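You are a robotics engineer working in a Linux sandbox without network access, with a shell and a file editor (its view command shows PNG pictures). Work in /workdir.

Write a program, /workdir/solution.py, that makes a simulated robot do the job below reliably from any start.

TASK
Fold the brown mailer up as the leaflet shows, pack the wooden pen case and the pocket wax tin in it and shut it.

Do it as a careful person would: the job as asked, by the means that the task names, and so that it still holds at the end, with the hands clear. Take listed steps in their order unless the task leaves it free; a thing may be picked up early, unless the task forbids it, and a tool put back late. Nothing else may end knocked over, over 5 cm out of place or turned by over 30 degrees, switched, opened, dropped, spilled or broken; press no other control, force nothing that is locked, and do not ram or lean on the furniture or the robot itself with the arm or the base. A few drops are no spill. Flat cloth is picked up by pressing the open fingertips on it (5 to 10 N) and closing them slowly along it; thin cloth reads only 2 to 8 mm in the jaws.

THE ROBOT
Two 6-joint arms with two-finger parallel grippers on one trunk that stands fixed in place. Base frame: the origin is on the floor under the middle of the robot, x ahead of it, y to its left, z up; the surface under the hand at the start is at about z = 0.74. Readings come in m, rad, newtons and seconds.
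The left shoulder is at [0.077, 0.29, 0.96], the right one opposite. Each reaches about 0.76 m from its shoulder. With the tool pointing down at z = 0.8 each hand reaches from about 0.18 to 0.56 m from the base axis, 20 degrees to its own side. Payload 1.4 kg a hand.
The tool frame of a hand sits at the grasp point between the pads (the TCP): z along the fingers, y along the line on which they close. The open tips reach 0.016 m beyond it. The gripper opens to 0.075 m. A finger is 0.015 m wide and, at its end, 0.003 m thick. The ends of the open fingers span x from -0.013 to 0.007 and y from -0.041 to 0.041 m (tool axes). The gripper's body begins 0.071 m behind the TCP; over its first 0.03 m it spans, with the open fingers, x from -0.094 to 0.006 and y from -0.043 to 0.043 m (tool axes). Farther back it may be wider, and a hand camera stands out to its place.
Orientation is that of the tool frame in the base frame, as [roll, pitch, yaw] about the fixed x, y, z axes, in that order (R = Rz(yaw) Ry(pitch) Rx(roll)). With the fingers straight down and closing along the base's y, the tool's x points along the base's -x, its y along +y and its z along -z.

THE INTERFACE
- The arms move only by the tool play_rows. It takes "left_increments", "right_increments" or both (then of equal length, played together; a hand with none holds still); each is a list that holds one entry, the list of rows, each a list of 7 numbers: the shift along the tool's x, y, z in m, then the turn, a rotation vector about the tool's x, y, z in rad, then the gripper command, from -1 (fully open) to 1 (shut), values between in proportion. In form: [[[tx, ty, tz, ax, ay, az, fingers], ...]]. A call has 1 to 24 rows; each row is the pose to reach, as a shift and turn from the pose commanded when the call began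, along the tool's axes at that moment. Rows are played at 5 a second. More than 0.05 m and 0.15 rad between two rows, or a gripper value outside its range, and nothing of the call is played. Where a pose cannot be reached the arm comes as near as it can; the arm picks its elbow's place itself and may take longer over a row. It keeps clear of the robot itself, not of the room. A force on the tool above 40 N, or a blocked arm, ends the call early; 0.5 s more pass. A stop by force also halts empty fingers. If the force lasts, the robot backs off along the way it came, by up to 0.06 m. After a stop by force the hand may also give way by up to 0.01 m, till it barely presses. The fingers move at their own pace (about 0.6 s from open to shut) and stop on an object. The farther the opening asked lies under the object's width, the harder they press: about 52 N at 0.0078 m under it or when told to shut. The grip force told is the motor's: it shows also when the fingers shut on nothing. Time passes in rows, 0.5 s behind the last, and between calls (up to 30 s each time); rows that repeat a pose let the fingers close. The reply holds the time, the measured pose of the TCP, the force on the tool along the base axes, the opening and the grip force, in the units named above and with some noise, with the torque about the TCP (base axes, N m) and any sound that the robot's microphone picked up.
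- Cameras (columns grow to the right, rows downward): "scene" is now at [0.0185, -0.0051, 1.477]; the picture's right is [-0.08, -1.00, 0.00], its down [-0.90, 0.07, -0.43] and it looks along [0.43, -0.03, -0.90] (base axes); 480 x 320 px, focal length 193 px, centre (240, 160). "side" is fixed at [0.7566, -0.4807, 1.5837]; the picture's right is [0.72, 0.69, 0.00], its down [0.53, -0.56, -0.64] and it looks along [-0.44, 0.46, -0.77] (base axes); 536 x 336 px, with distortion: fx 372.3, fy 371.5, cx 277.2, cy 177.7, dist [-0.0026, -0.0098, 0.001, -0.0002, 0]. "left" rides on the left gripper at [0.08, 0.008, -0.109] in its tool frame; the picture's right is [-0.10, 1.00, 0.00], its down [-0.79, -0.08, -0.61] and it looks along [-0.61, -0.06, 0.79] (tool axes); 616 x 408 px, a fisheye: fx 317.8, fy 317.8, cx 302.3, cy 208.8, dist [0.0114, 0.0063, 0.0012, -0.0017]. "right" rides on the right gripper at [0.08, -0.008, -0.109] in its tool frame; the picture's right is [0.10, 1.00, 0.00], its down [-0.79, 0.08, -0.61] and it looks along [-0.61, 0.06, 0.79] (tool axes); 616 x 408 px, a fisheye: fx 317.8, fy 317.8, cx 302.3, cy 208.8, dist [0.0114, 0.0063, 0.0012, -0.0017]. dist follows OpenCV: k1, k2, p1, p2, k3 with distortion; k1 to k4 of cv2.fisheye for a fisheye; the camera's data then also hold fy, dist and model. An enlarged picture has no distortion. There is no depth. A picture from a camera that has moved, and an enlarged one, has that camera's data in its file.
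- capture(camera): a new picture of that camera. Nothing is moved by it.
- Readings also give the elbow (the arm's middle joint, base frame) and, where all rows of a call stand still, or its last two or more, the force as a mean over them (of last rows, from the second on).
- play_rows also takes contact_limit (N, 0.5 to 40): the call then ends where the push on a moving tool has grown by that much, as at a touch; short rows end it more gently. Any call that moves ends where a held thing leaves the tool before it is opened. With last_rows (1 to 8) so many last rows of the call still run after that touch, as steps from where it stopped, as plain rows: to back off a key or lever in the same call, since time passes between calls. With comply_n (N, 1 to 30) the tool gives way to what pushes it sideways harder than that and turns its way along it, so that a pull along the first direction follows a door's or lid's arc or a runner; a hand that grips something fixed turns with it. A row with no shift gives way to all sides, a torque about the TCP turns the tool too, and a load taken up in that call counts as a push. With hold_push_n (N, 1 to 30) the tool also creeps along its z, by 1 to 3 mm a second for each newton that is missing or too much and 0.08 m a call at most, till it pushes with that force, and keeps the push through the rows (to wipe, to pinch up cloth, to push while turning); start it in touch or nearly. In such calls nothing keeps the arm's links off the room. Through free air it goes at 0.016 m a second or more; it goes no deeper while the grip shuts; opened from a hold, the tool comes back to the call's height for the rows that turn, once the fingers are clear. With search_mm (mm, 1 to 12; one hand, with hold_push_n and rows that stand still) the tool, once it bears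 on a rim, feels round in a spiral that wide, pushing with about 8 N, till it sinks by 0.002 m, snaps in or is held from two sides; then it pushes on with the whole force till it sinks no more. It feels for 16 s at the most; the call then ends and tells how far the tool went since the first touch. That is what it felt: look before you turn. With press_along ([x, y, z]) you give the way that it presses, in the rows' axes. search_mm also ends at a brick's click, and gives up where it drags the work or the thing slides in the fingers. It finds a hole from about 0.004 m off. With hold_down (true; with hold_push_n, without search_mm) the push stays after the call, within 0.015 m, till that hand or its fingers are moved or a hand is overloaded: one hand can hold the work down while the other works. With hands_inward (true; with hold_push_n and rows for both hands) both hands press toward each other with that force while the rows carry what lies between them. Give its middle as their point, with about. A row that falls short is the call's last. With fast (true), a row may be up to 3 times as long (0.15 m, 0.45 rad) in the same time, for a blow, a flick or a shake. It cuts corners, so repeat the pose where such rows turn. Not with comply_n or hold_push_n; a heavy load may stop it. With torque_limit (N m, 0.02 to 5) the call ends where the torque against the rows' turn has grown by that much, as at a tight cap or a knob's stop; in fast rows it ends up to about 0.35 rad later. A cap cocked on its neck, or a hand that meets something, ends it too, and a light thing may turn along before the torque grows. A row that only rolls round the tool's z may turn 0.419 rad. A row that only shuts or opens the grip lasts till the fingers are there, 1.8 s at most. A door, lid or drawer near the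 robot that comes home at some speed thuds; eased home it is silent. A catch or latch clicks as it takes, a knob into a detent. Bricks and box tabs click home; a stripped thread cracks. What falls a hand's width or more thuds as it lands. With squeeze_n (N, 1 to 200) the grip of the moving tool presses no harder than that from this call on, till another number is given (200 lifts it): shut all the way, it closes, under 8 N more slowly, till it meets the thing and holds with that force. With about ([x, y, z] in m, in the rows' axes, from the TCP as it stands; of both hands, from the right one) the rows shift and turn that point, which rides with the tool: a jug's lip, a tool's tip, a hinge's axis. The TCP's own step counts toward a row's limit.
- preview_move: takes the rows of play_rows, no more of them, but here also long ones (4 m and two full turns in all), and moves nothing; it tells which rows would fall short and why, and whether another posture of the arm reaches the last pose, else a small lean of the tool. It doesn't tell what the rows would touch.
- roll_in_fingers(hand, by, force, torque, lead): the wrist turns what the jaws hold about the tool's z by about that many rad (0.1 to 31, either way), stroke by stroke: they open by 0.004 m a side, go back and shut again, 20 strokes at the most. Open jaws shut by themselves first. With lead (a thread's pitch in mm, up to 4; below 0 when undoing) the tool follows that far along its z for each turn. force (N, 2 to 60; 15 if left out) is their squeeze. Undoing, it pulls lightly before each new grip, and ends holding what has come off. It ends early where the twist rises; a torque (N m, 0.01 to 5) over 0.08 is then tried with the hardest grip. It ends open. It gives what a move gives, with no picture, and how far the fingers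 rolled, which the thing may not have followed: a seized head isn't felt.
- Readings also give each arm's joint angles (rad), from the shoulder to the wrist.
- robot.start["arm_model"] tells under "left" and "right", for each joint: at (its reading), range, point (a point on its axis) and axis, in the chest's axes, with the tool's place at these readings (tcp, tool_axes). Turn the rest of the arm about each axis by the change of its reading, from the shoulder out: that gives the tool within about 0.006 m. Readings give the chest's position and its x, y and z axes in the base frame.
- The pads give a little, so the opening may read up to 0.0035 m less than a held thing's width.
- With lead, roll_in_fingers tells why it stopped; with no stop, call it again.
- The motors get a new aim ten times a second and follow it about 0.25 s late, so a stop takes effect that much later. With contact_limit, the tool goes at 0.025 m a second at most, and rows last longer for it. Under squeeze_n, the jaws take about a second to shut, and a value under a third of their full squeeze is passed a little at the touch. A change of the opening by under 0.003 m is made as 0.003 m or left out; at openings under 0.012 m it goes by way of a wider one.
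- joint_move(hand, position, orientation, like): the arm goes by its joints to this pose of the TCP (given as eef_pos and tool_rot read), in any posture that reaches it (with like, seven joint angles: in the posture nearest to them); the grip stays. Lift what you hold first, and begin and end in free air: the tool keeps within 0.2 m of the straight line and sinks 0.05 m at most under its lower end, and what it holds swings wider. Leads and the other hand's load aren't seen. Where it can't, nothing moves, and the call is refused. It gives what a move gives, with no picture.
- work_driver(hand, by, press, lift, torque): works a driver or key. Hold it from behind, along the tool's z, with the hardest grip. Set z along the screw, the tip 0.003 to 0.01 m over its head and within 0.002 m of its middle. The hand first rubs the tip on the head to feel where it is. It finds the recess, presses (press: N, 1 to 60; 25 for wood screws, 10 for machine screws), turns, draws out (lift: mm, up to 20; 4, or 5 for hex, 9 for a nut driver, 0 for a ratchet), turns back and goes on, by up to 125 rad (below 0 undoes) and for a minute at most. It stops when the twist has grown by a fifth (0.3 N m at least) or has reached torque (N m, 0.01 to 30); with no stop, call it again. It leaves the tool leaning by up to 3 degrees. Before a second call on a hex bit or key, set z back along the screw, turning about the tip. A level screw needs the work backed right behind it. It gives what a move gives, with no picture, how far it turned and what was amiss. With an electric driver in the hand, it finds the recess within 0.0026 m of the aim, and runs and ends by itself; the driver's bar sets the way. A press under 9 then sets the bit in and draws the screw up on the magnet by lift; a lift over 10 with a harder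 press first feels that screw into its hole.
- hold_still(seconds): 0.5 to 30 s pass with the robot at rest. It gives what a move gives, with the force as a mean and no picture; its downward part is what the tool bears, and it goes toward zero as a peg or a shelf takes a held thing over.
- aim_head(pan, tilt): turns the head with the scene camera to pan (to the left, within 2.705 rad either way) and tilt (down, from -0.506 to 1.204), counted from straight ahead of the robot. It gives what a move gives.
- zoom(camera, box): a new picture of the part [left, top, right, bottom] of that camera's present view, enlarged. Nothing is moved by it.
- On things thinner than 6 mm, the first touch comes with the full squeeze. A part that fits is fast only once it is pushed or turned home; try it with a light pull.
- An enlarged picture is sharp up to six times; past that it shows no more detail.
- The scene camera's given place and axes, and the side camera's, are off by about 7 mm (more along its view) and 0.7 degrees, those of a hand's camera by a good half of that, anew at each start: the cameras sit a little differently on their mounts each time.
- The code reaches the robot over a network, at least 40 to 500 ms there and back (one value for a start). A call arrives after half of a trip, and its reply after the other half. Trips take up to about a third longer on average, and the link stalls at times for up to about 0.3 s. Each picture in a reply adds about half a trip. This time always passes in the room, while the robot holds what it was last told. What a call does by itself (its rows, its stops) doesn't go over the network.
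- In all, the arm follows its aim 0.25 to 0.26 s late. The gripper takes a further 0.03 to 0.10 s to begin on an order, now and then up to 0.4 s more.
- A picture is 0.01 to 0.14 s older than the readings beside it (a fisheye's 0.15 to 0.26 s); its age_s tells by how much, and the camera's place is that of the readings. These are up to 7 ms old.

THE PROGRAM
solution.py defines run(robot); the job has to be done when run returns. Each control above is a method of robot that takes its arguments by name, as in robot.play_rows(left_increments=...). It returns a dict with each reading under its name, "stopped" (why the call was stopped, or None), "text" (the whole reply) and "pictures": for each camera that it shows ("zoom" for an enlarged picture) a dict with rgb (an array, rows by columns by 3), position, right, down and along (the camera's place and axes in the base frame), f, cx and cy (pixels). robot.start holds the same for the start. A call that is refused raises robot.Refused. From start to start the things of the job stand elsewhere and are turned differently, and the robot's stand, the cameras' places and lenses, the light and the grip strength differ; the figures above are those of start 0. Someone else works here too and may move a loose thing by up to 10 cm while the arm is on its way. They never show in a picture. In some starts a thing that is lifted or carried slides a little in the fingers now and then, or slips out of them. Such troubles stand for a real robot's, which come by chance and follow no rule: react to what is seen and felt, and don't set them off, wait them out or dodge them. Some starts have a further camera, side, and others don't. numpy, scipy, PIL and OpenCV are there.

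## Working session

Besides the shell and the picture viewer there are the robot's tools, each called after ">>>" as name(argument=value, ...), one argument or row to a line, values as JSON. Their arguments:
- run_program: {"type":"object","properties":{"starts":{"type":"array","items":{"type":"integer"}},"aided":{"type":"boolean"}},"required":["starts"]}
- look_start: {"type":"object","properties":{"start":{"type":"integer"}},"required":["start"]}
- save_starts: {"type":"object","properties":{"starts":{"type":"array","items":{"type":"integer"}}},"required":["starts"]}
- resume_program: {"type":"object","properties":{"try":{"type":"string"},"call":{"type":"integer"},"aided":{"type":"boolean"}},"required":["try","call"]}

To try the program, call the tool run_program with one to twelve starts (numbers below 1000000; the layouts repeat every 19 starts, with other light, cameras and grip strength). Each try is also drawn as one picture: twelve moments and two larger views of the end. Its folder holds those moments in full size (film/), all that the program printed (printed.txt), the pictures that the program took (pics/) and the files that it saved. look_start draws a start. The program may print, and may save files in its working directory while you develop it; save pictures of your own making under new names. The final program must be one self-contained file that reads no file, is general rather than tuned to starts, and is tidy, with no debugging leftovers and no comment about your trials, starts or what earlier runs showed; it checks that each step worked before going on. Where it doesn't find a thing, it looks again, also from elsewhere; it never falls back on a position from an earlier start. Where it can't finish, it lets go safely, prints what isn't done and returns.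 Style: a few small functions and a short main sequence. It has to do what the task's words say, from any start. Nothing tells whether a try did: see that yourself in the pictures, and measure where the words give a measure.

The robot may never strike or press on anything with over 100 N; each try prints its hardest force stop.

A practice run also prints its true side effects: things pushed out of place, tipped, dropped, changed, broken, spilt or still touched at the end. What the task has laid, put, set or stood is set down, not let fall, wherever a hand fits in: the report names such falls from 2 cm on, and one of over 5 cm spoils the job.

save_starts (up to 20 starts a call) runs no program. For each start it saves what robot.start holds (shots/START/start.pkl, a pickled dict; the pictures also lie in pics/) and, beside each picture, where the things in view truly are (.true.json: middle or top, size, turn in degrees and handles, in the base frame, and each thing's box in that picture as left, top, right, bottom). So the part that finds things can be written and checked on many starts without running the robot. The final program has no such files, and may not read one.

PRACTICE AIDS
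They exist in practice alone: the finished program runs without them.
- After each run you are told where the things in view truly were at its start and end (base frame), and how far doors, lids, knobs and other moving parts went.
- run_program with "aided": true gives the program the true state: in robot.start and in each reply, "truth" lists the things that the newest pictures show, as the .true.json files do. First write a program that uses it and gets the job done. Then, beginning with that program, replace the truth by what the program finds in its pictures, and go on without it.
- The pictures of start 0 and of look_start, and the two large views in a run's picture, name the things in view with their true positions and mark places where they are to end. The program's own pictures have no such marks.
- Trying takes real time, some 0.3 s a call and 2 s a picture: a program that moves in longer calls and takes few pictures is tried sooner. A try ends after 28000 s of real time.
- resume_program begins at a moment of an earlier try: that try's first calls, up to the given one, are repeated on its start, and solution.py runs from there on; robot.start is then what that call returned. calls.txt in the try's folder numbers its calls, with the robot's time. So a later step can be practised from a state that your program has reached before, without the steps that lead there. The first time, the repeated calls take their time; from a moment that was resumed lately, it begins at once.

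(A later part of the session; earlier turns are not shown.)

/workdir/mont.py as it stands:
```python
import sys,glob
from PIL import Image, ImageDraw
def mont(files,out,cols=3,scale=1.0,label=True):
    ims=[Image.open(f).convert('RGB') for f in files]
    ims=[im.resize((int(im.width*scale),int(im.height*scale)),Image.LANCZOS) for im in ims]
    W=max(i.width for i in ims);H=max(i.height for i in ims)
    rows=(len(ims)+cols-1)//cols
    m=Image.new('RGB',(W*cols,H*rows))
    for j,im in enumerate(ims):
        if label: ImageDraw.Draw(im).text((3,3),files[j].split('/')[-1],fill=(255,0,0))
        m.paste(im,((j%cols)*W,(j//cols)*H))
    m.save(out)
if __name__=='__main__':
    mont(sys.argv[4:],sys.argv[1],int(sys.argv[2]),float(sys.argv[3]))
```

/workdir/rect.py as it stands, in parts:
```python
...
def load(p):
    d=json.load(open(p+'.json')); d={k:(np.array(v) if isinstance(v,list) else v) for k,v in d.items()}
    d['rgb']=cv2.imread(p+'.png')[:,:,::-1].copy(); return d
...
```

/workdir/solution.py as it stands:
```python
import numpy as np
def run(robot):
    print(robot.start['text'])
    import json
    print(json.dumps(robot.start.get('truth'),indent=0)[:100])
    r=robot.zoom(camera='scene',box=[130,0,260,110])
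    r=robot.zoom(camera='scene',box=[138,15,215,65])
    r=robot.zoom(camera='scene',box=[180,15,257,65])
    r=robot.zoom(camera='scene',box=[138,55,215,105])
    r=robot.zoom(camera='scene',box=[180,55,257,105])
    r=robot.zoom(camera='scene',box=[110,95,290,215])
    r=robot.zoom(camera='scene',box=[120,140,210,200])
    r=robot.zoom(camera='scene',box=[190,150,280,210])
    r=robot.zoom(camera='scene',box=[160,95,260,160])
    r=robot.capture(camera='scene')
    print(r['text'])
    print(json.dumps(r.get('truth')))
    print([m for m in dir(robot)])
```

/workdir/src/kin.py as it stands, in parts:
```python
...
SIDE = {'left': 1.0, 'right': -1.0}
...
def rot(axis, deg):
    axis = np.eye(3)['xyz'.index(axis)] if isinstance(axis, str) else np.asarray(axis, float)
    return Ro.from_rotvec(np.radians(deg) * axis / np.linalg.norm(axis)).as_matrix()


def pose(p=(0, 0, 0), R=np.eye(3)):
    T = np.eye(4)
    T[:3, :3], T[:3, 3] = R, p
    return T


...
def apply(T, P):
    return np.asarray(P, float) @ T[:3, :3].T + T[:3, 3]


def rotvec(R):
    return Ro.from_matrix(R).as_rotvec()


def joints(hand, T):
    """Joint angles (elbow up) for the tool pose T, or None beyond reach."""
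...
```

```bash
cd /workdir; cat > src/rig0.py <<'E'
import pickle, time
DOWN = np.diag([-1.0, 1.0, -1.0])
LOG = []


def between(A, B, u):
    return pose(A[:3, 3] + u * (B[:3, 3] - A[:3, 3]),
                A[:3, :3] @ Ro.from_rotvec(u * rotvec(A[:3, :3].T @ B[:3, :3])).as_matrix())


class Rig:
    def __init__(self, robot):
        self.robot, self.last = robot, robot.start
        self.cmd = {h: self.read(h) for h in SIDE}
        self.width = {h: 0.075 for h in SIDE}
        self.n = 0

    def read(self, hand):
        return pose(self.last[hand + '_eef_pos'], Ro.from_euler('xyz', self.last[hand + '_tool_rot']).as_matrix())

    def call(self, name, tag='', **kw):
        t = time.time()
        r = getattr(self.robot, name)(**kw)
        self.n += 1
        if 'left_eef_pos' in r:
            self.last = r
        e = {k: v for k, v in r.items() if k != 'pictures'}
        e.update(n=self.n, name=name, tag=tag, cmd={h: T.copy() for h, T in self.cmd.items()}, real=time.time() - t,
                 pics=list(r.get('pictures', {})))
        LOG.append(e)
        return r

    def save(self):
        pickle.dump(LOG, open('log.pkl', 'wb'))

    def play(self, paths, tag='', **kw):
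        """paths: hand -> list of (pose, width)."""
        n = max(map(len, paths.values()))
        for i in range(0, n, 24):
            args = {}
            for h, path in paths.items():
                part = (path + [path[-1]] * n)[i:min(n, i + 24)]
                back = inv(self.cmd[h])
                args[h + '_increments'] = [[[*map(float, (back @ T)[:3, 3]), *map(float, rotvec((back @ T)[:3, :3])),
                                             float(np.clip(1 - w / 0.0375, -1, 1))] for T, w in part]]
                self.cmd[h], self.width[h] = part[-1]
            r = self.call('play_rows', tag, **args, **kw)
            if r['stopped']:
                print('stopped', r['stopped'])
                break
        return r

    def line(self, h, goals, step=0.03, turn=0.13, width=None):
        A, out = self.cmd[h], []
        w = self.width[h] if width is None else width
        for B in goals:
            n = int(max(np.linalg.norm(B[:3, 3] - A[:3, 3]) / step, np.linalg.norm(rotvec(A[:3, :3].T @ B[:3, :3])) / turn)) + 1
            out += [(between(A, B, (k + 1) / n), w) for k in range(n)]
            A = B
        return out

    def go(self, h, *goals, step=0.03, width=None, tag='', **kw):
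        return self.play({h: self.line(h, goals, step, width=width)}, tag, **kw)

    def jump(self, h, T, tag=''):
        self.cmd[h] = T
        return self.call('joint_move', tag, hand=h, position=[*map(float, T[:3, 3])],
                         orientation=[*map(float, Ro.from_matrix(T[:3, :3]).as_euler('xyz'))])

    def show(self, h, tag=''):
        T = self.read(h)
        print(self.n, tag, h, 'err mm', np.round((T[:3, 3] - self.cmd[h][:3, 3]) * 1000, 1), 'deg',
              np.round(np.degrees(rotvec(T[:3, :3] @ self.cmd[h][:3, :3].T)), 1), 'F', self.last[h + '_wrist_force'], 'w', self.last[h + '_width'], 't', self.last['time'], 'real %.1f' % LOG[-1]['real'])
E
cat > src/e1.py <<'E'
def run(robot):
    import os
    print(os.getcwd(), os.path.exists('/workdir/src'))
    g = Rig(robot)
    r = g.jump('left', pose([.30, .35, .95], DOWN)); g.show('left'); print(r['text'])
    r = g.jump('right', pose([.30, -.35, .95], DOWN)); g.show('right')
    r = g.call('aim_head', pan=0, tilt=1.15); print(list(r['pictures']))
    g.call('capture', camera='scene')
    # gripper shape
    for R in [rot('y',-70)@DOWN, rot('x',70)@rot('z',90)@DOWN, rot('x',70)@DOWN]:
        g.go('right', pose([.36, 0.0, .97], R), width=0.04); g.show('right')
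        r = g.call('capture', camera='scene'); c = r['pictures']['scene']
        p = apply(g.read('right'), [-0.02, 0, -0.05]) - c['position']
        u = c['f'] * (p @ c['right']) / (p @ c['along']) + c['cx']; v = c['f'] * (p @ c['down']) / (p @ c['along']) + c['cy']
        g.call('zoom', camera='scene', box=[int(u - 75), int(v - 50), int(u + 75), int(v + 50)], tag='shape')
    r = g.go('right', pose([.30, -.35, .95], DOWN), width=0.075); g.show('right'); print(r['text'], list(r['pictures']))
    for h in SIDE:
        s = SIDE[h]
        for p, R in [([.33, .05*s, .86], DOWN), ([.33, .05*s, .80], DOWN), ([.33, .07*s, .80], DOWN), ([.33, .05*s, .80], DOWN), ([.335, .05*s, .80], DOWN), ([.335, .05*s, .795], DOWN),([.335, .05*s, .80], DOWN),
                     ([.40, .1*s, .80], DOWN), ([.25, .0, .80], DOWN), ([.35, .1*s, .80], rot('z', -90*s)@DOWN), ([.35, .1*s, .80], rot('z', 45*s)@DOWN),
                     ([.35, .05*s, .80], rot('x', -45*s)@DOWN), ([.45, .05*s, .80], rot('y', -30)@DOWN), ([.35, .05*s, .80], rot('x', -45*s)@rot('z', -90*s)@DOWN), ([.33, .05*s, .86], DOWN)]:
            g.go(h, pose(p, R)); g.show(h)
            g.call('capture', camera=h, tag='cal')
        g.go(h, pose([.30, .35*s, .95], DOWN))
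    g.save()
E
cat > mk.sh <<'E'
#!/bin/bash
cd /workdir/src; out=/workdir/solution.py; : > $out
for f in "$@"; do cat $f.py >> $out; printf '\n\n' >> $out; done
python3 -m py_compile $out
E
chmod +x mk.sh; ./mk.sh kin rig0 e1
```

```text
(no output)
```

>>> run_program(
  starts=[15],
  aided=true,
)

```text
start 15: the program ran to its end; ended at 108 s after 76 calls; force stops 0; side effects: none; picture: runs/003_start15/film.png
truly, at the start (base frame, m): brown mailer middle [0.35, 0.056, 0.741], turned -104.0 degrees; wooden pen case middle [0.527, -0.205, 0.749], turned 79.0 degrees; brown mailer inside top [0.353, 0.055, 0.743], turned -104.0 degrees; pocket wax tin middle [0.469, 0.436, 0.749], turned -19.0 degrees; brown mailer right inner wall middle [0.303, -0.137, 0.741], turned to 0.0 degrees (shut 90.0, open 0.0); brown mailer right wall top middle [0.311, -0.105, 0.741], turned to 0.0 degrees (shut 90.0, open 0.0); brown mailer left inner wall middle [0.396, 0.249, 0.741], turned to 0.0 degrees (shut 90.0, open 0.0); brown mailer left front ear middle [0.294, 0.196, 0.741], turned to -0.0 degrees (shut 90.0, open 0.0); brown mailer right outer wall middle [0.319, -0.072, 0.741], turned to -0.0 degrees (shut 90.0, open 0.0); brown mailer left wall top middle [0.388, 0.217, 0.741], turned to 0.0 degrees (shut 90.0, open 0.0); brown mailer right back ear middle [0.405, -0.084, 0.741], turned to 0.0 degrees (shut 90.0, open 0.0); brown mailer left outer wall middle [0.38, 0.184, 0.741], turned to -0.0 degrees (shut 90.0, open 0.0); brown mailer right front ear middle [0.236, -0.043, 0.741], turned to -0.0 degrees (shut 90.0, open 0.0); brown mailer right lid wing middle [0.493, -0.094, 0.741], turned to 0.0 degrees (shut 90.0, open 0.0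)
truly, at the end (base frame, m): brown mailer middle [0.35, 0.056, 0.741], turned -104.0 degrees; wooden pen case middle [0.527, -0.205, 0.749], turned 79.0 degrees; brown mailer inside top [0.353, 0.055, 0.743], turned -104.0 degrees; pocket wax tin middle [0.469, 0.436, 0.749], turned -19.0 degrees; brown mailer left inner wall middle [0.396, 0.249, 0.741], turned to 0.0 degrees (shut 90.0, open 0.0); brown mailer left front ear middle [0.294, 0.196, 0.741], turned to -0.0 degrees (shut 90.0, open 0.0); brown mailer left wall top middle [0.388, 0.217, 0.741], turned to 0.0 degrees (shut 90.0, open 0.0); brown mailer left outer wall middle [0.38, 0.184, 0.741], turned to -0.0 degrees (shut 90.0, open 0.0); brown mailer right inner wall middle [0.303, -0.137, 0.741], turned to 0.0 degrees (shut 90.0, open 0.0); brown mailer right wall top middle [0.311, -0.105, 0.741], turned to 0.0 degrees (shut 90.0, open 0.0); brown mailer left back ear middle [0.463, 0.155, 0.741], turned to 0.0 degrees (shut 90.0, open 0.0); brown mailer right outer wall middle [0.319, -0.072, 0.741], turned to -0.0 degrees (shut 90.0, open 0.0); brown mailer front wall middle [0.264, 0.076, 0.741], turned to 0.0 degrees (shut 90.0, open 0.0); brown mailer right back ear middle [0.405, -0.084, 0.741], turned to 0.0 degrees (shut 90.0, open 0.0); brown mailer right front ear middle [0.236, -0.043, 0.741], turned to -0.0 degrees (shut 90.0, open 0.0); brown mailer right lid wing middle [0.493, -0.094, 0.741], turned to 0.0 degrees (shut 90.0, open 0.0)
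truly, parts that move: brown mailer right inner wall turns from 90 (shut) to 0 (open) degrees: 0 at the start, 0 to 0 on the way, 0 at the end; brown mailer right wall top turns from 90 (shut) to 0 (open) degrees: 0 at the start, 0 to 0 on the way, 0 at the end; brown mailer left inner wall turns from 90 (shut) to 0 (open) degrees: 0 at the start, 0 to 0 on the way, 0 at the end; brown mailer left front ear turns from 90 (shut) to 0 (open) degrees: -0 at the start, -0 to -0 on the way, -0 at the end; brown mailer right outer wall turns from 90 (shut) to 0 (open) degrees: -0 at the start, -0 to -0 on the way, -0 at the end; brown mailer left wall top turns from 90 (shut) to 0 (open) degrees: 0 at the start, 0 to 0 on the way, 0 at the end; brown mailer right back ear turns from 90 (shut) to 0 (open) degrees: 0 at the start, 0 to 0 on the way, 0 at the end; brown mailer left outer wall turns from 90 (shut) to 0 (open) degrees: -0 at the start, -0 to -0 on the way, -0 at the end
 F [-4.2, 3.4, 1.1] w 0.0749 t 30.0 real 0.6
25  left err mm [ 0.9 -1.1  8.1] deg [-0.9 -0.2 -0.4] F [-3.8, 2.9, 1.2] w 0.0749 t 31.6 real 0.6
27  left err mm [ 0.  -1.3  3.1] deg [-0.9 -0.2 -0.5] F [-2.0, 2.1, 0.3] w 0.0749 t 33.0 real 0.6
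29  left err mm [ 0.1 -5.2  5.8] deg [-1.1 -1.3  1.3] F [-6.7, 2.2, 1.6] w 0.0749 t 35.0 real 0.8
31  left err mm [-3.1  2.6 -6. ] deg [ 0.9  1.8 -1.7] F [3.9, -5.8, -1.8] w 0.0749 t 37.6 real 1.2
33  left err mm [-5.8 -1.5 -7.3] deg [1.  1.4 1.5] F [3.4, -4.3, -2.1] w 0.0749 t 41.7 real 1.8
35  left err mm [-6.5  0.2 -7.1] deg [ 0.8  1.7 -3.1] F [4.4, -2.9, -2.2] w 0.0749 t 46.8 real 2.3
37  left err mm [-1.6  0.3  1.2] deg [2.3 0.7 1.7] F [-1.4, -1.3, 1.7] w 0.0749 t 49.9 real 1.3
39  left err mm [-1.2 -1.1  4.5] deg [-1.6  0.1 -1. ] F [-5.2, 4.1, 1.8] w 0.0749 t 52.9 real 1.5
41  left err mm [ 0.5  0.1 -7.4] deg [1.1 0.9 2.4] F [0.3, -0.6, -2.6] w 0.0749 t 56.8 real 1.9
43  left err mm [ 4.6 -1.3  3.1] deg [-2.  -1.5 -2.1] F [-5.6, 3.3, 0.1] w 0.0749 t 60.9 real 2.1
46  right err mm [-2.6 -5.   2.1] deg [0.3 0.5 1.2] F [-5.6, -3.4, -0.4] w 0.0749 t 67.4 real 1.6
48  right err mm [-1.  -1.9  7.1] deg [-0.1  0.9  0.5] F [0.1, 0.9, 1.5] w 0.0749 t 69.0 real 0.7
50  right err mm [-4.2 -1.  -6.4] deg [-1.   1.9 -0.6] F [3.9, 3.0, -1.5] w 0.0749 t 70.6 real 0.7
52  right err mm [ 0.5 -4.7 -0.6] deg [0.3 0.1 0.6] F [-2.0, -1.7, 0.1] w 0.0749 t 72.1 real 0.6
54  right err mm [-0.6 -1.6  2.2] deg [ 0.7 -0.4  0.4] F [-3.9, -3.1, -0.4] w 0.0749 t 73.6 real 0.6
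56  right err mm [-1.2 -2.   4.4] deg [0.4 0.  0.4] F [-5.3, -3.6, 1.4] w 0.0749 t 75.1 real 0.5
58  right err mm [-1.5 -1.8 -0.4] deg [0.4 0.  0.5] F [-3.9, -3.3, 0.2] w 0.0749 t 76.7 real 0.6
60  right err mm [1.4 3.2 3.3] deg [ 0.8 -1.2 -1.3] F [-4.9, -2.6, -0.3] w 0.0749 t 78.6 real 0.7
62  right err mm [-4.8 -4.8 -6.2] deg [-1.1  1.5  1.5] F [2.7, 4.5, -1.5] w 0.0749 t 81.3 real 1.2
64  right err mm [-8.  -0.9 -7.8] deg [-1.1  1.5 -2.2] F [4.2, 4.7, -1.8] w 0.0749 t 85.3 real 1.8
66  right err mm [-4.6 -0.8 -6.1] deg [-0.7  1.6  2.7] F [4.8, 3.2, -2.1] w 0.0749 t 90.4 real 2.4
68  right err mm [-1.5 -2.5  1. ] deg [-2.3  1.  -1.8] F [-2.6, 0.9, 2.2] w 0.0749 t 93.5 real 1.4
70  right err mm [-2.2  0.7  5.5] deg [ 1.3 -0.2  0.9] F [-6.0, -4.9, 0.9] w 0.0749 t 96.7 real 1.4
72  right err mm [ 2.3 -0.9 -7.5] deg [-1.1  0.3 -2.1] F [1.7, 1.7, -2.6] w 0.0749 t 100.5 real 1.6
74  right err mm [2.5 3.2 0.9] deg [ 1.8 -1.2  1.8] F [-4.3, -3.5, 0.6] w 0.0749 t 104.6 real 1.8
```

```bash
cd /workdir; d=$(ls -d runs/* | tail -1); ls $d; ls $d/pics | grep png | tr '\n' ' '; cat $d/printed.txt
```

```text
calls.txt
film
film.png
log.pkl
pics
printed.txt
solution.py
000_left.png 000_right.png 000_scene.png 000_side.png 004_scene.png 006_scene.png 007_zoom.png 009_scene.png 010_zoom.png 012_scene.png 013_zoom.png 017_left.png 019_left.png 021_left.png 023_left.png 026_left.png 028_left.png 030_left.png 033_left.png 035_left.png 038_left.png 041_left.png 043_left.png 046_left.png 048_left.png 051_left.png 055_right.png 057_right.png 059_right.png 061_right.png 064_right.png 066_right.png 068_right.png 071_right.png 073_right.png 076_right.png 079_right.png 081_right.png 084_right.png 086_right.png 089_right.png /workdir/runs/003_start15 True
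1  left err mm [-2.4  2.6  1.2] deg [-0.1  1.3 -2.7] F [2.8, 0.7, 1.5] w 0.0749 t 1.3 real 0.7
time: 1.3
left_eef_pos: [0.2976, 0.3526, 0.9512]
left_tool_rot: [-3.14, -0.023, 3.095]
left_wrist_force: [2.8, 0.7, 1.5]
left_moment: [-0.06, 0.09, -0.07]
left_width: 0.0749
left_grip_force: 0.0
left_joint angles: [-0.175, 0.082, 0.0, 1.859, 1.223, 1.574, -0.222]
left_elbow: [0.1009, 0.3069, 1.223]
right_eef_pos: [0.2885, -0.4229, 0.9479]
right_tool_rot: [-3.138, -0.023, 3.129]
right_wrist_force: [-0.4, -0.1, 0.6]
right_moment: [-0.02, 0.03, -0.01]
right_width: 0.0749
right_grip_force: 0.0
right_joint angles: [-0.419, 0.129, 0.0, 1.819, 1.213, 1.583, -0.407]
right_elbow: [0.109, -0.3219, 1.222]
chest position: [0.0001, 0.0, 0.96]
chest axes: [[1.0, -0.0001, 0.0], [0.0001, 1.0, 0.0], [0.0, 0.0, 1.0]]
head pan, tilt: [0.136, 1.021]
2  right err mm [ 1.3 -3.  -0.4] deg [0.1 0.6 2. ] F [3.8, -0.5, 1.6] w 0.0749 t 2.5 real 0.5
[]
5  right err mm [ -7.5  -6.3 -11.4] deg [-1.3  3.4  1.4] F [-1.7, -5.2, -1.6] w 0.04 t 7.6 real 1.5
8  right err mm [ 0.8 -1.   0. ] deg [-0.2 -0.3 -1.8] F [-6.4, -1.7, -1.0] w 0.04 t 12.1 real 1.6
11  right err mm [-1.1  0.7  3.1] deg [-0.6 -2.6  0.4] F [-1.5, 0.1, 2.7] w 0.04 t 16.5 real 1.7
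14  right err mm [ 5.   5.1 -2.1] deg [ 1.9 -0.1 -1.1] F [5.1, -0.2, 2.1] w 0.0749 t 20.6 real 1.6
time: 20.6
left_eef_pos: [0.2993, 0.3507, 0.9501]
left_tool_rot: [-3.14, -0.014, 3.126]
left_wrist_force: [1.4, 0.9, 1.2]
left_moment: [0.01, 0.05, -0.04]
left_width: 0.0749
left_grip_force: 0.1
left_joint angles: [-0.173, 0.08, 0.0, 1.864, 1.211, 1.573, -0.188]
left_elbow: [0.1009, 0.3069, 1.223]
right_eef_pos: [0.305, -0.3449, 0.9479]
right_tool_rot: [3.108, 0.002, 3.122]
right_wrist_force: [5.1, -0.2, 2.1]
right_moment: [0.06, -0.03, -0.05]
right_width: 0.0749
right_grip_force: 0.1
right_joint angles: [-0.175, 0.091, 0.0, 1.859, 1.196, 1.538, -0.157]
right_elbow: [0.103, -0.3079, 1.223]
right joints allow a turn about the tool's z of: [2.269, -1.92]
chest position: [0.0001, 0.0, 0.96]
chest axes: [[1.0, 0.0, 0.0], [0.0, 1.0, 0.0], [0.0, 0.0, 1.0]]
head pan, tilt: [0.0, 1.15] []
15  left err mm [-5.3  3.2  1.5] deg [-0.5  0.6 -1.4] F [-4.3, 2.8, -1.0] w 0.0749 t 23.7 real 1.5
17  left err mm [-3.1  0.9  7.9] deg [-0.1  1.  -0.7] F [0.5, 0.2, 0.2] w 0.0749 t 25.4 real 0.7
19  left err mm [-7.  -2.9 -4.6] deg [0.7 1.9 0.4] F [1.8, -3.5, -0.7] w 0.0749 t 27.0 real 0.7
21  left err mm [2.8 0.5 4.1] deg [-1.  -0.3 -0.6] F [-2.4, 2.7, -0.4] w 0.0749 t 28.5 real 0.6
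23  left err mm [ 1.3 -2.2  5.7] deg [-1.2 -0.6 -0.5] F [-4.2, 3.4, 1.1] w 0.0749 t 30.0 real 0.6
25  left err mm [ 0.9 -1.1  8.1] deg [-0.9 -0.2 -0.4] F [-3.8, 2.9, 1.2] w 0.0749 t 31.6 real 0.6
27  left err mm [ 0.  -1.3  3.1] deg [-0.9 -0.2 -0.5] F [-2.0, 2.1, 0.3] w 0.0749 t 33.0 real 0.6
29  left err mm [ 0.1 -5.2  5.8] deg [-1.1 -1.3  1.3] F [-6.7, 2.2, 1.6] w 0.0749 t 35.0 real 0.8
31  left err mm [-3.1  2.6 -6. ] deg [ 0.9  1.8 -1.7] F [3.9, -5.8, -1.8] w 0.0749 t 37.6 real 1.2
33  left err mm [-5.8 -1.5 -7.3] deg [1.  1.4 1.5] F [3.4, -4.3, -2.1] w 0.0749 t 41.7 real 1.8
35  left err mm [-6.5  0.2 -7.1] deg [ 0.8  1.7 -3.1] F [4.4, -2.9, -2.2] w 0.0749 t 46.8 real 2.3
37  left err mm [-1.6  0.3  1.2] deg [2.3 0.7 1.7] F [-1.4, -1.3, 1.7] w 0.0749 t 49.9 real 1.3
39  left err mm [-1.2 -1.1  4.5] deg [-1.6  0.1 -1. ] F [-5.2, 4.1, 1.8] w 0.0749 t 52.9 real 1.5
41  left err mm [ 0.5  0.1 -7.4] deg [1.1 0.9 2.4] F [0.3, -0.6, -2.6] w 0.0749 t 56.8 real 1.9
43  left err mm [ 4.6 -1.3  3.1] deg [-2.  -1.5 -2.1] F [-5.6, 3.3, 0.1] w 0.0749 t 60.9 real 2.1
46  right err mm [-2.6 -5.   2.1] deg [0.3 0.5 1.2] F [-5.6, -3.4, -0.4] w 0.0749 t 67.4 real 1.6
48  right err mm [-1.  -1.9  7.1] deg [-0.1  0.9  0.5] F [0.1, 0.9, 1.5] w 0.0749 t 69.0 real 0.7
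50  right err mm [-4.2 -1.  -6.4] deg [-1.   1.9 -0.6] F [3.9, 3.0, -1.5] w 0.0749 t 70.6 real 0.7
52  right err mm [ 0.5 -4.7 -0.6] deg [0.3 0.1 0.6] F [-2.0, -1.7, 0.1] w 0.0749 t 72.1 real 0.6
54  right err mm [-0.6 -1.6  2.2] deg [ 0.7 -0.4  0.4] F [-3.9, -3.1, -0.4] w 0.0749 t 73.6 real 0.6
56  right err mm [-1.2 -2.   4.4] deg [0.4 0.  0.4] F [-5.3, -3.6, 1.4] w 0.0749 t 75.1 real 0.5
58  right err mm [-1.5 -1.8 -0.4] deg [0.4 0.  0.5] F [-3.9, -3.3, 0.2] w 0.0749 t 76.7 real 0.6
60  right err mm [1.4 3.2 3.3] deg [ 0.8 -1.2 -1.3] F [-4.9, -2.6, -0.3] w 0.0749 t 78.6 real 0.7
62  right err mm [-4.8 -4.8 -6.2] deg [-1.1  1.5  1.5] F [2.7, 4.5, -1.5] w 0.0749 t 81.3 real 1.2
64  right err mm [-8.  -0.9 -7.8] deg [-1.1  1.5 -2.2] F [4.2, 4.7, -1.8] w 0.0749 t 85.3 real 1.8
66  right err mm [-4.6 -0.8 -6.1] deg [-0.7  1.6  2.7] F [4.8, 3.2, -2.1] w 0.0749 t 90.4 real 2.4
68  right err mm [-1.5 -2.5  1. ] deg [-2.3  1.  -1.8] F [-2.6, 0.9, 2.2] w 0.0749 t 93.5 real 1.4
70  right err mm [-2.2  0.7  5.5] deg [ 1.3 -0.2  0.9] F [-6.0, -4.9, 0.9] w 0.0749 t 96.7 real 1.4
72  right err mm [ 2.3 -0.9 -7.5] deg [-1.1  0.3 -2.1] F [1.7, 1.7, -2.6] w 0.0749 t 100.5 real 1.6
74  right err mm [2.5 3.2 0.9] deg [ 1.8 -1.2  1.8] F [-4.3, -3.5, 0.6] w 0.0749 t 104.6 real 1.8
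```

```bash
cd /workdir; d=runs/003_start15; python3 mont.py my/a.png 3 1.3 $d/pics/0{07,10,13}_zoom.png; cat > an1.py <<'E'
import sys;sys.path.insert(0,'/workdir/src')
from kin import *
import pickle
np.set_printoptions(precision=1,suppress=True,linewidth=200)
L=pickle.load(open(sys.argv[1]+'/log.pkl','rb'))
for h in SIDE:
    prev=None
    for e in L:
        if e['name'] not in('play_rows','joint_move'): continue
        qc=joints(h,e['cmd'][h]); q=np.delete(e[h+'_joint angles'],2)
        if prev is not None and np.abs(qc-prev).max()>1e-6:
            print(e['n'],h,'dq',(qc-prev)*1000,'err',(q-qc)*1000)
        prev=qc
E
python3 an1.py $d
```

```text
15 left dq [ 846.7  501.9 -303.2 -198.7    0.   846.7] err [ -2.4 -18.3  25.2  -3.5 -13.8 -26.4]
17 left dq [   0.    96.3  101.3 -197.6    0.     0. ] err [ -0.4 -13.6  -9.1  35.1 -11.8 -12.4]
19 left dq [-40.2 -39.6  68.8 -29.2   0.  -40.2] err [ 11.8  26.  -15.9  24.3 -10.8  16.8]
21 left dq [ 40.2  39.6 -68.8  29.2   0.   40.2] err [ -9.4 -13.6   2.9  -4.9 -10.8 -19.4]
23 left dq [ -7.7  13.  -22.8   9.8   0.   -7.7] err [ -1.7 -19.6   6.8  -6.7 -10.8 -10.7]
25 left dq [  0.    9.6   5.9 -15.5   0.    0. ] err [ -1.7 -20.3   0.8   7.8 -10.8 -10.7]
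27 left dq [ 0.  -9.6 -5.9 15.5  0.   0. ] err [ -1.7 -12.6   4.8  -4.7 -10.8 -10.7]
29 left dq [-184.5   95.9 -171.3   75.4    0.  -184.5] err [  6.8 -29.6  24.1 -24.1  -6.8  27.8]
31 left dq [ 428.2 -176.6  311.  -134.4    0.   428.2] err [ -2.4  30.  -16.   17.3 -13.8 -30.4]
33 left dq [ -208.9    -4.7     8.     -3.3     0.  -1779.7] err [  9.5  31.7 -15.9  13.6  -3.8  35.3]
35 left dq [-215.3  -50.7   85.3  -34.6    0.  2140.9] err [  9.8  29.4 -13.2  17.2  -1.8 -46.6]
37 left dq [-106.8   54.7  189.3 -597.1 -717.3 -758.6] err [ 11.6 -20.3   4.5  19.3  43.5  35. ]
39 left dq [ 249.7   60.9 -352.8  207.7 1015.1   49.5] err [ -7.1 -23.2  22.3 -17.4 -30.6 -12.5]
41 left dq [ -113.7  -234.1   492.   -277.2  -961.4 -1458.1] err [  8.6  18.9   5.3 -32.2  29.8  51.6]
43 left dq [ 159.   145.2 -639.9  951.3  663.6 1570. ] err [ -5.4 -23.3  20.2 -38.5 -11.8 -40.4]
45 left dq [-846.7 -501.9  303.2  198.7    0.  -846.7] err [  6.3  26.6  17.  -24.2   9.2  36.3]
2 right dq [243.8 -60.1  53.7 -13.3 -12.4 231.1] err [ -3.7  16.6 -14.    8.8   0.2 -38.7]
5 right dq [ 1258.3    56.7   255.4 -1221.6   980.1   748. ] err [ -5.  -16.   18.6  60.5 -49.9  19.3]
8 right dq [ -597.2     0.     -0.      0.  -1960.2 -1147.4] err [  5.2 -16.   23.6 -36.5  30.3  28.7]
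11 right dq [ -91.   199.2  -89.8  -14.   -69.2 1458.5] err [  5.2 -20.3  -3.7  17.5  19.5 -38.8]
14 right dq [ -570.   -255.9  -165.6  1235.6  1049.3 -1059.1] err [ -0.7  21.6 -14.   -3.2 -32.8  17.3]
46 right dq [ 846.7  501.9 -303.2 -198.7   -0.   846.7] err [ -7.4 -16.3  20.2  -0.5  -8.8 -28.4]
48 right dq [   0.    96.3  101.3 -197.6    0.     0. ] err [ -4.4  -7.6 -16.1  37.1  -8.8 -14.4]
50 right dq [-40.2 -39.6  68.8 -29.2   0.  -40.2] err [ -0.2  32.  -15.9  20.3  -6.8   9.8]
52 right dq [ 40.2  39.6 -68.8  29.2   0.   40.2] err [-11.4  -7.6  16.9 -10.9  -4.8 -23.4]
54 right dq [ -7.7  13.  -22.8   9.8   0.   -7.7] err [ -4.7 -19.6  21.8 -14.7  -4.8 -11.7]
56 right dq [  0.    9.6   5.9 -15.5   0.    0. ] err [ -3.7 -18.3  12.8   0.8  -4.8 -10.7]
58 right dq [ 0.  -9.6 -5.9 15.5  0.   0. ] err [ -3.7 -10.6  18.8 -13.7  -4.8 -10.7]
60 right dq [-184.5   95.9 -171.3   75.4    0.  -184.5] err [  1.8 -20.6  20.1 -24.1  -3.8  23.8]
62 right dq [ 428.2 -176.6  311.  -134.4    0.   428.2] err [  0.6  21.   -1.   10.3  -8.8 -27.4]
64 right dq [ -208.9    -4.7     8.     -3.3     0.  -1779.7] err [ 7.5 25.7 -3.9  8.6 -3.8 45.3]
66 right dq [-215.3  -50.7   85.3  -34.6    0.  2140.9] err [  4.8  29.4 -17.2  17.2  -1.8 -42.6]
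68 right dq [-106.8   54.7  189.3 -597.1 -717.3 -758.6] err [  6.6 -20.3   6.5  24.3  41.5  32. ]
70 right dq [ 249.7   60.9 -352.8  207.7 1015.1   49.5] err [ -4.1 -28.2  27.3 -17.4 -21.6  -8.5]
72 right dq [ -113.7  -234.1   492.   -277.2  -961.4 -1458.1] err [  4.6  18.9   5.3 -35.2  31.8  40.6]
74 right dq [ 159.   145.2 -639.9  951.3  663.6 1570. ] err [ -0.4 -16.3  18.2 -38.5 -11.8 -31.4]
76 right dq [-846.7 -501.9  303.2  198.7    0.  -846.7] err [  8.3  21.6  17.  -17.2   2.2  40.3]
```

View /workdir/my/a.png

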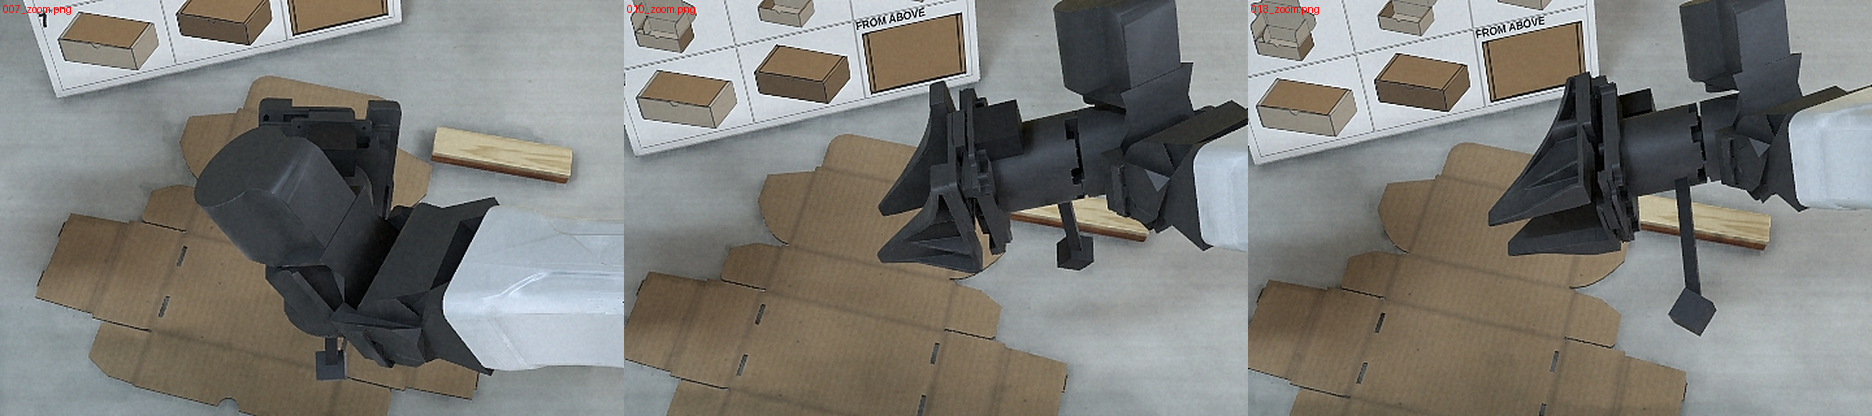

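```bash
cd /workdir; cat >> src/kin.py <<'E'


def frames(hand, q):
    """Tool pose and the 6 x 6 Jacobian at these joint angles."""
    s = SIDE[hand]
    points = np.array([[0.06, 0, 0], [0.08, 0, 0], [0.08, 0, 0.264], [0.325, 0, 0.324], [0.399, 0, 0.324],
                       [0.4343, 0, 0.324]]) + [0, 0.3 * s, 0.96]
    axes = np.array([[0, 0, -s], [0, 1, 0], [0, 1, 0], [0, 1, 0], [0, 0, s], [-s, 0, 0]])
    T, lines = np.eye(4), []
    for p, a, turn in zip(points, axes, q - np.array([0, 0, np.pi / 2, 0, np.pi / 2, 0])):
        lines.append((apply(T, p), T[:3, :3] @ a))
        R = Ro.from_rotvec(a * turn).as_matrix()
        T = T @ pose(p - R @ p, R)
    T = T @ pose([0.5653, 0.3 * s, 1.24], rot('y', 90))
    return T, np.array([[*np.cross(a, T[:3, 3] - p), *a] for p, a in lines]).T
E
cat > an2.py <<'E'
import sys;sys.path.insert(0,'/workdir/src')
from kin import *
import pickle
np.set_printoptions(precision=3,suppress=True,linewidth=200)
L=pickle.load(open(sys.argv[1]+'/log.pkl','rb'))
for h in SIDE:
    E=[];Tq=[];dd=[]
    for e in L[2:]:
        if e['name'] not in('play_rows','joint_move'): continue
        qc=joints(h,e['cmd'][h]); q=np.delete(e[h+'_joint angles'],2)
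        T,J=frames(h,q); dd.append(T[:3,3]-e[h+'_eef_pos'])
        E.append(q-qc);Tq.append(J.T@np.r_[e[h+'_wrist_force'],e[h+'_moment']])
    E=np.array(E);Tq=np.array(Tq);print(np.mean(dd,0)*1000,np.std(dd,0)*1000)
    for j in range(6):
        p=np.polyfit(E[:,j],Tq[:,j],1);print(h,j,p,np.std(np.polyval(p,E[:,j])-Tq[:,j]).round(3),np.std(Tq[:,j]).round(3))
E
python3 an2.py runs/003_start15;  python3 mont.py my/a.png 3 1 runs/003_start15/pics/0{17,19,35,38,43,46}_left.png
```

```text
[-0.034  0.02  -0.031] [0.283 0.171 0.232]
left 0 [11.931  0.07 ] 0.209 0.217
left 1 [-0.71   0.286] 0.367 0.367
left 2 [77.125 -0.073] 0.532 1.031
left 3 [-18.01  -0.12] 0.702 0.766
left 4 [-0.437 -0.052] 0.136 0.136
left 5 [ 2.589 -0.003] 0.114 0.127
[ 0.042 -0.021 -0.063] [0.265 0.227 0.24 ]
right 0 [31.705  0.144] 0.316 0.341
right 1 [-14.575   0.095] 0.417 0.493
right 2 [106.086  -0.434] 0.533 1.483
right 3 [-11.032  -0.26 ] 0.995 1.016
right 4 [-6.65 -0.14] 0.142 0.176
right 5 [0.724 0.   ] 0.129 0.13
```

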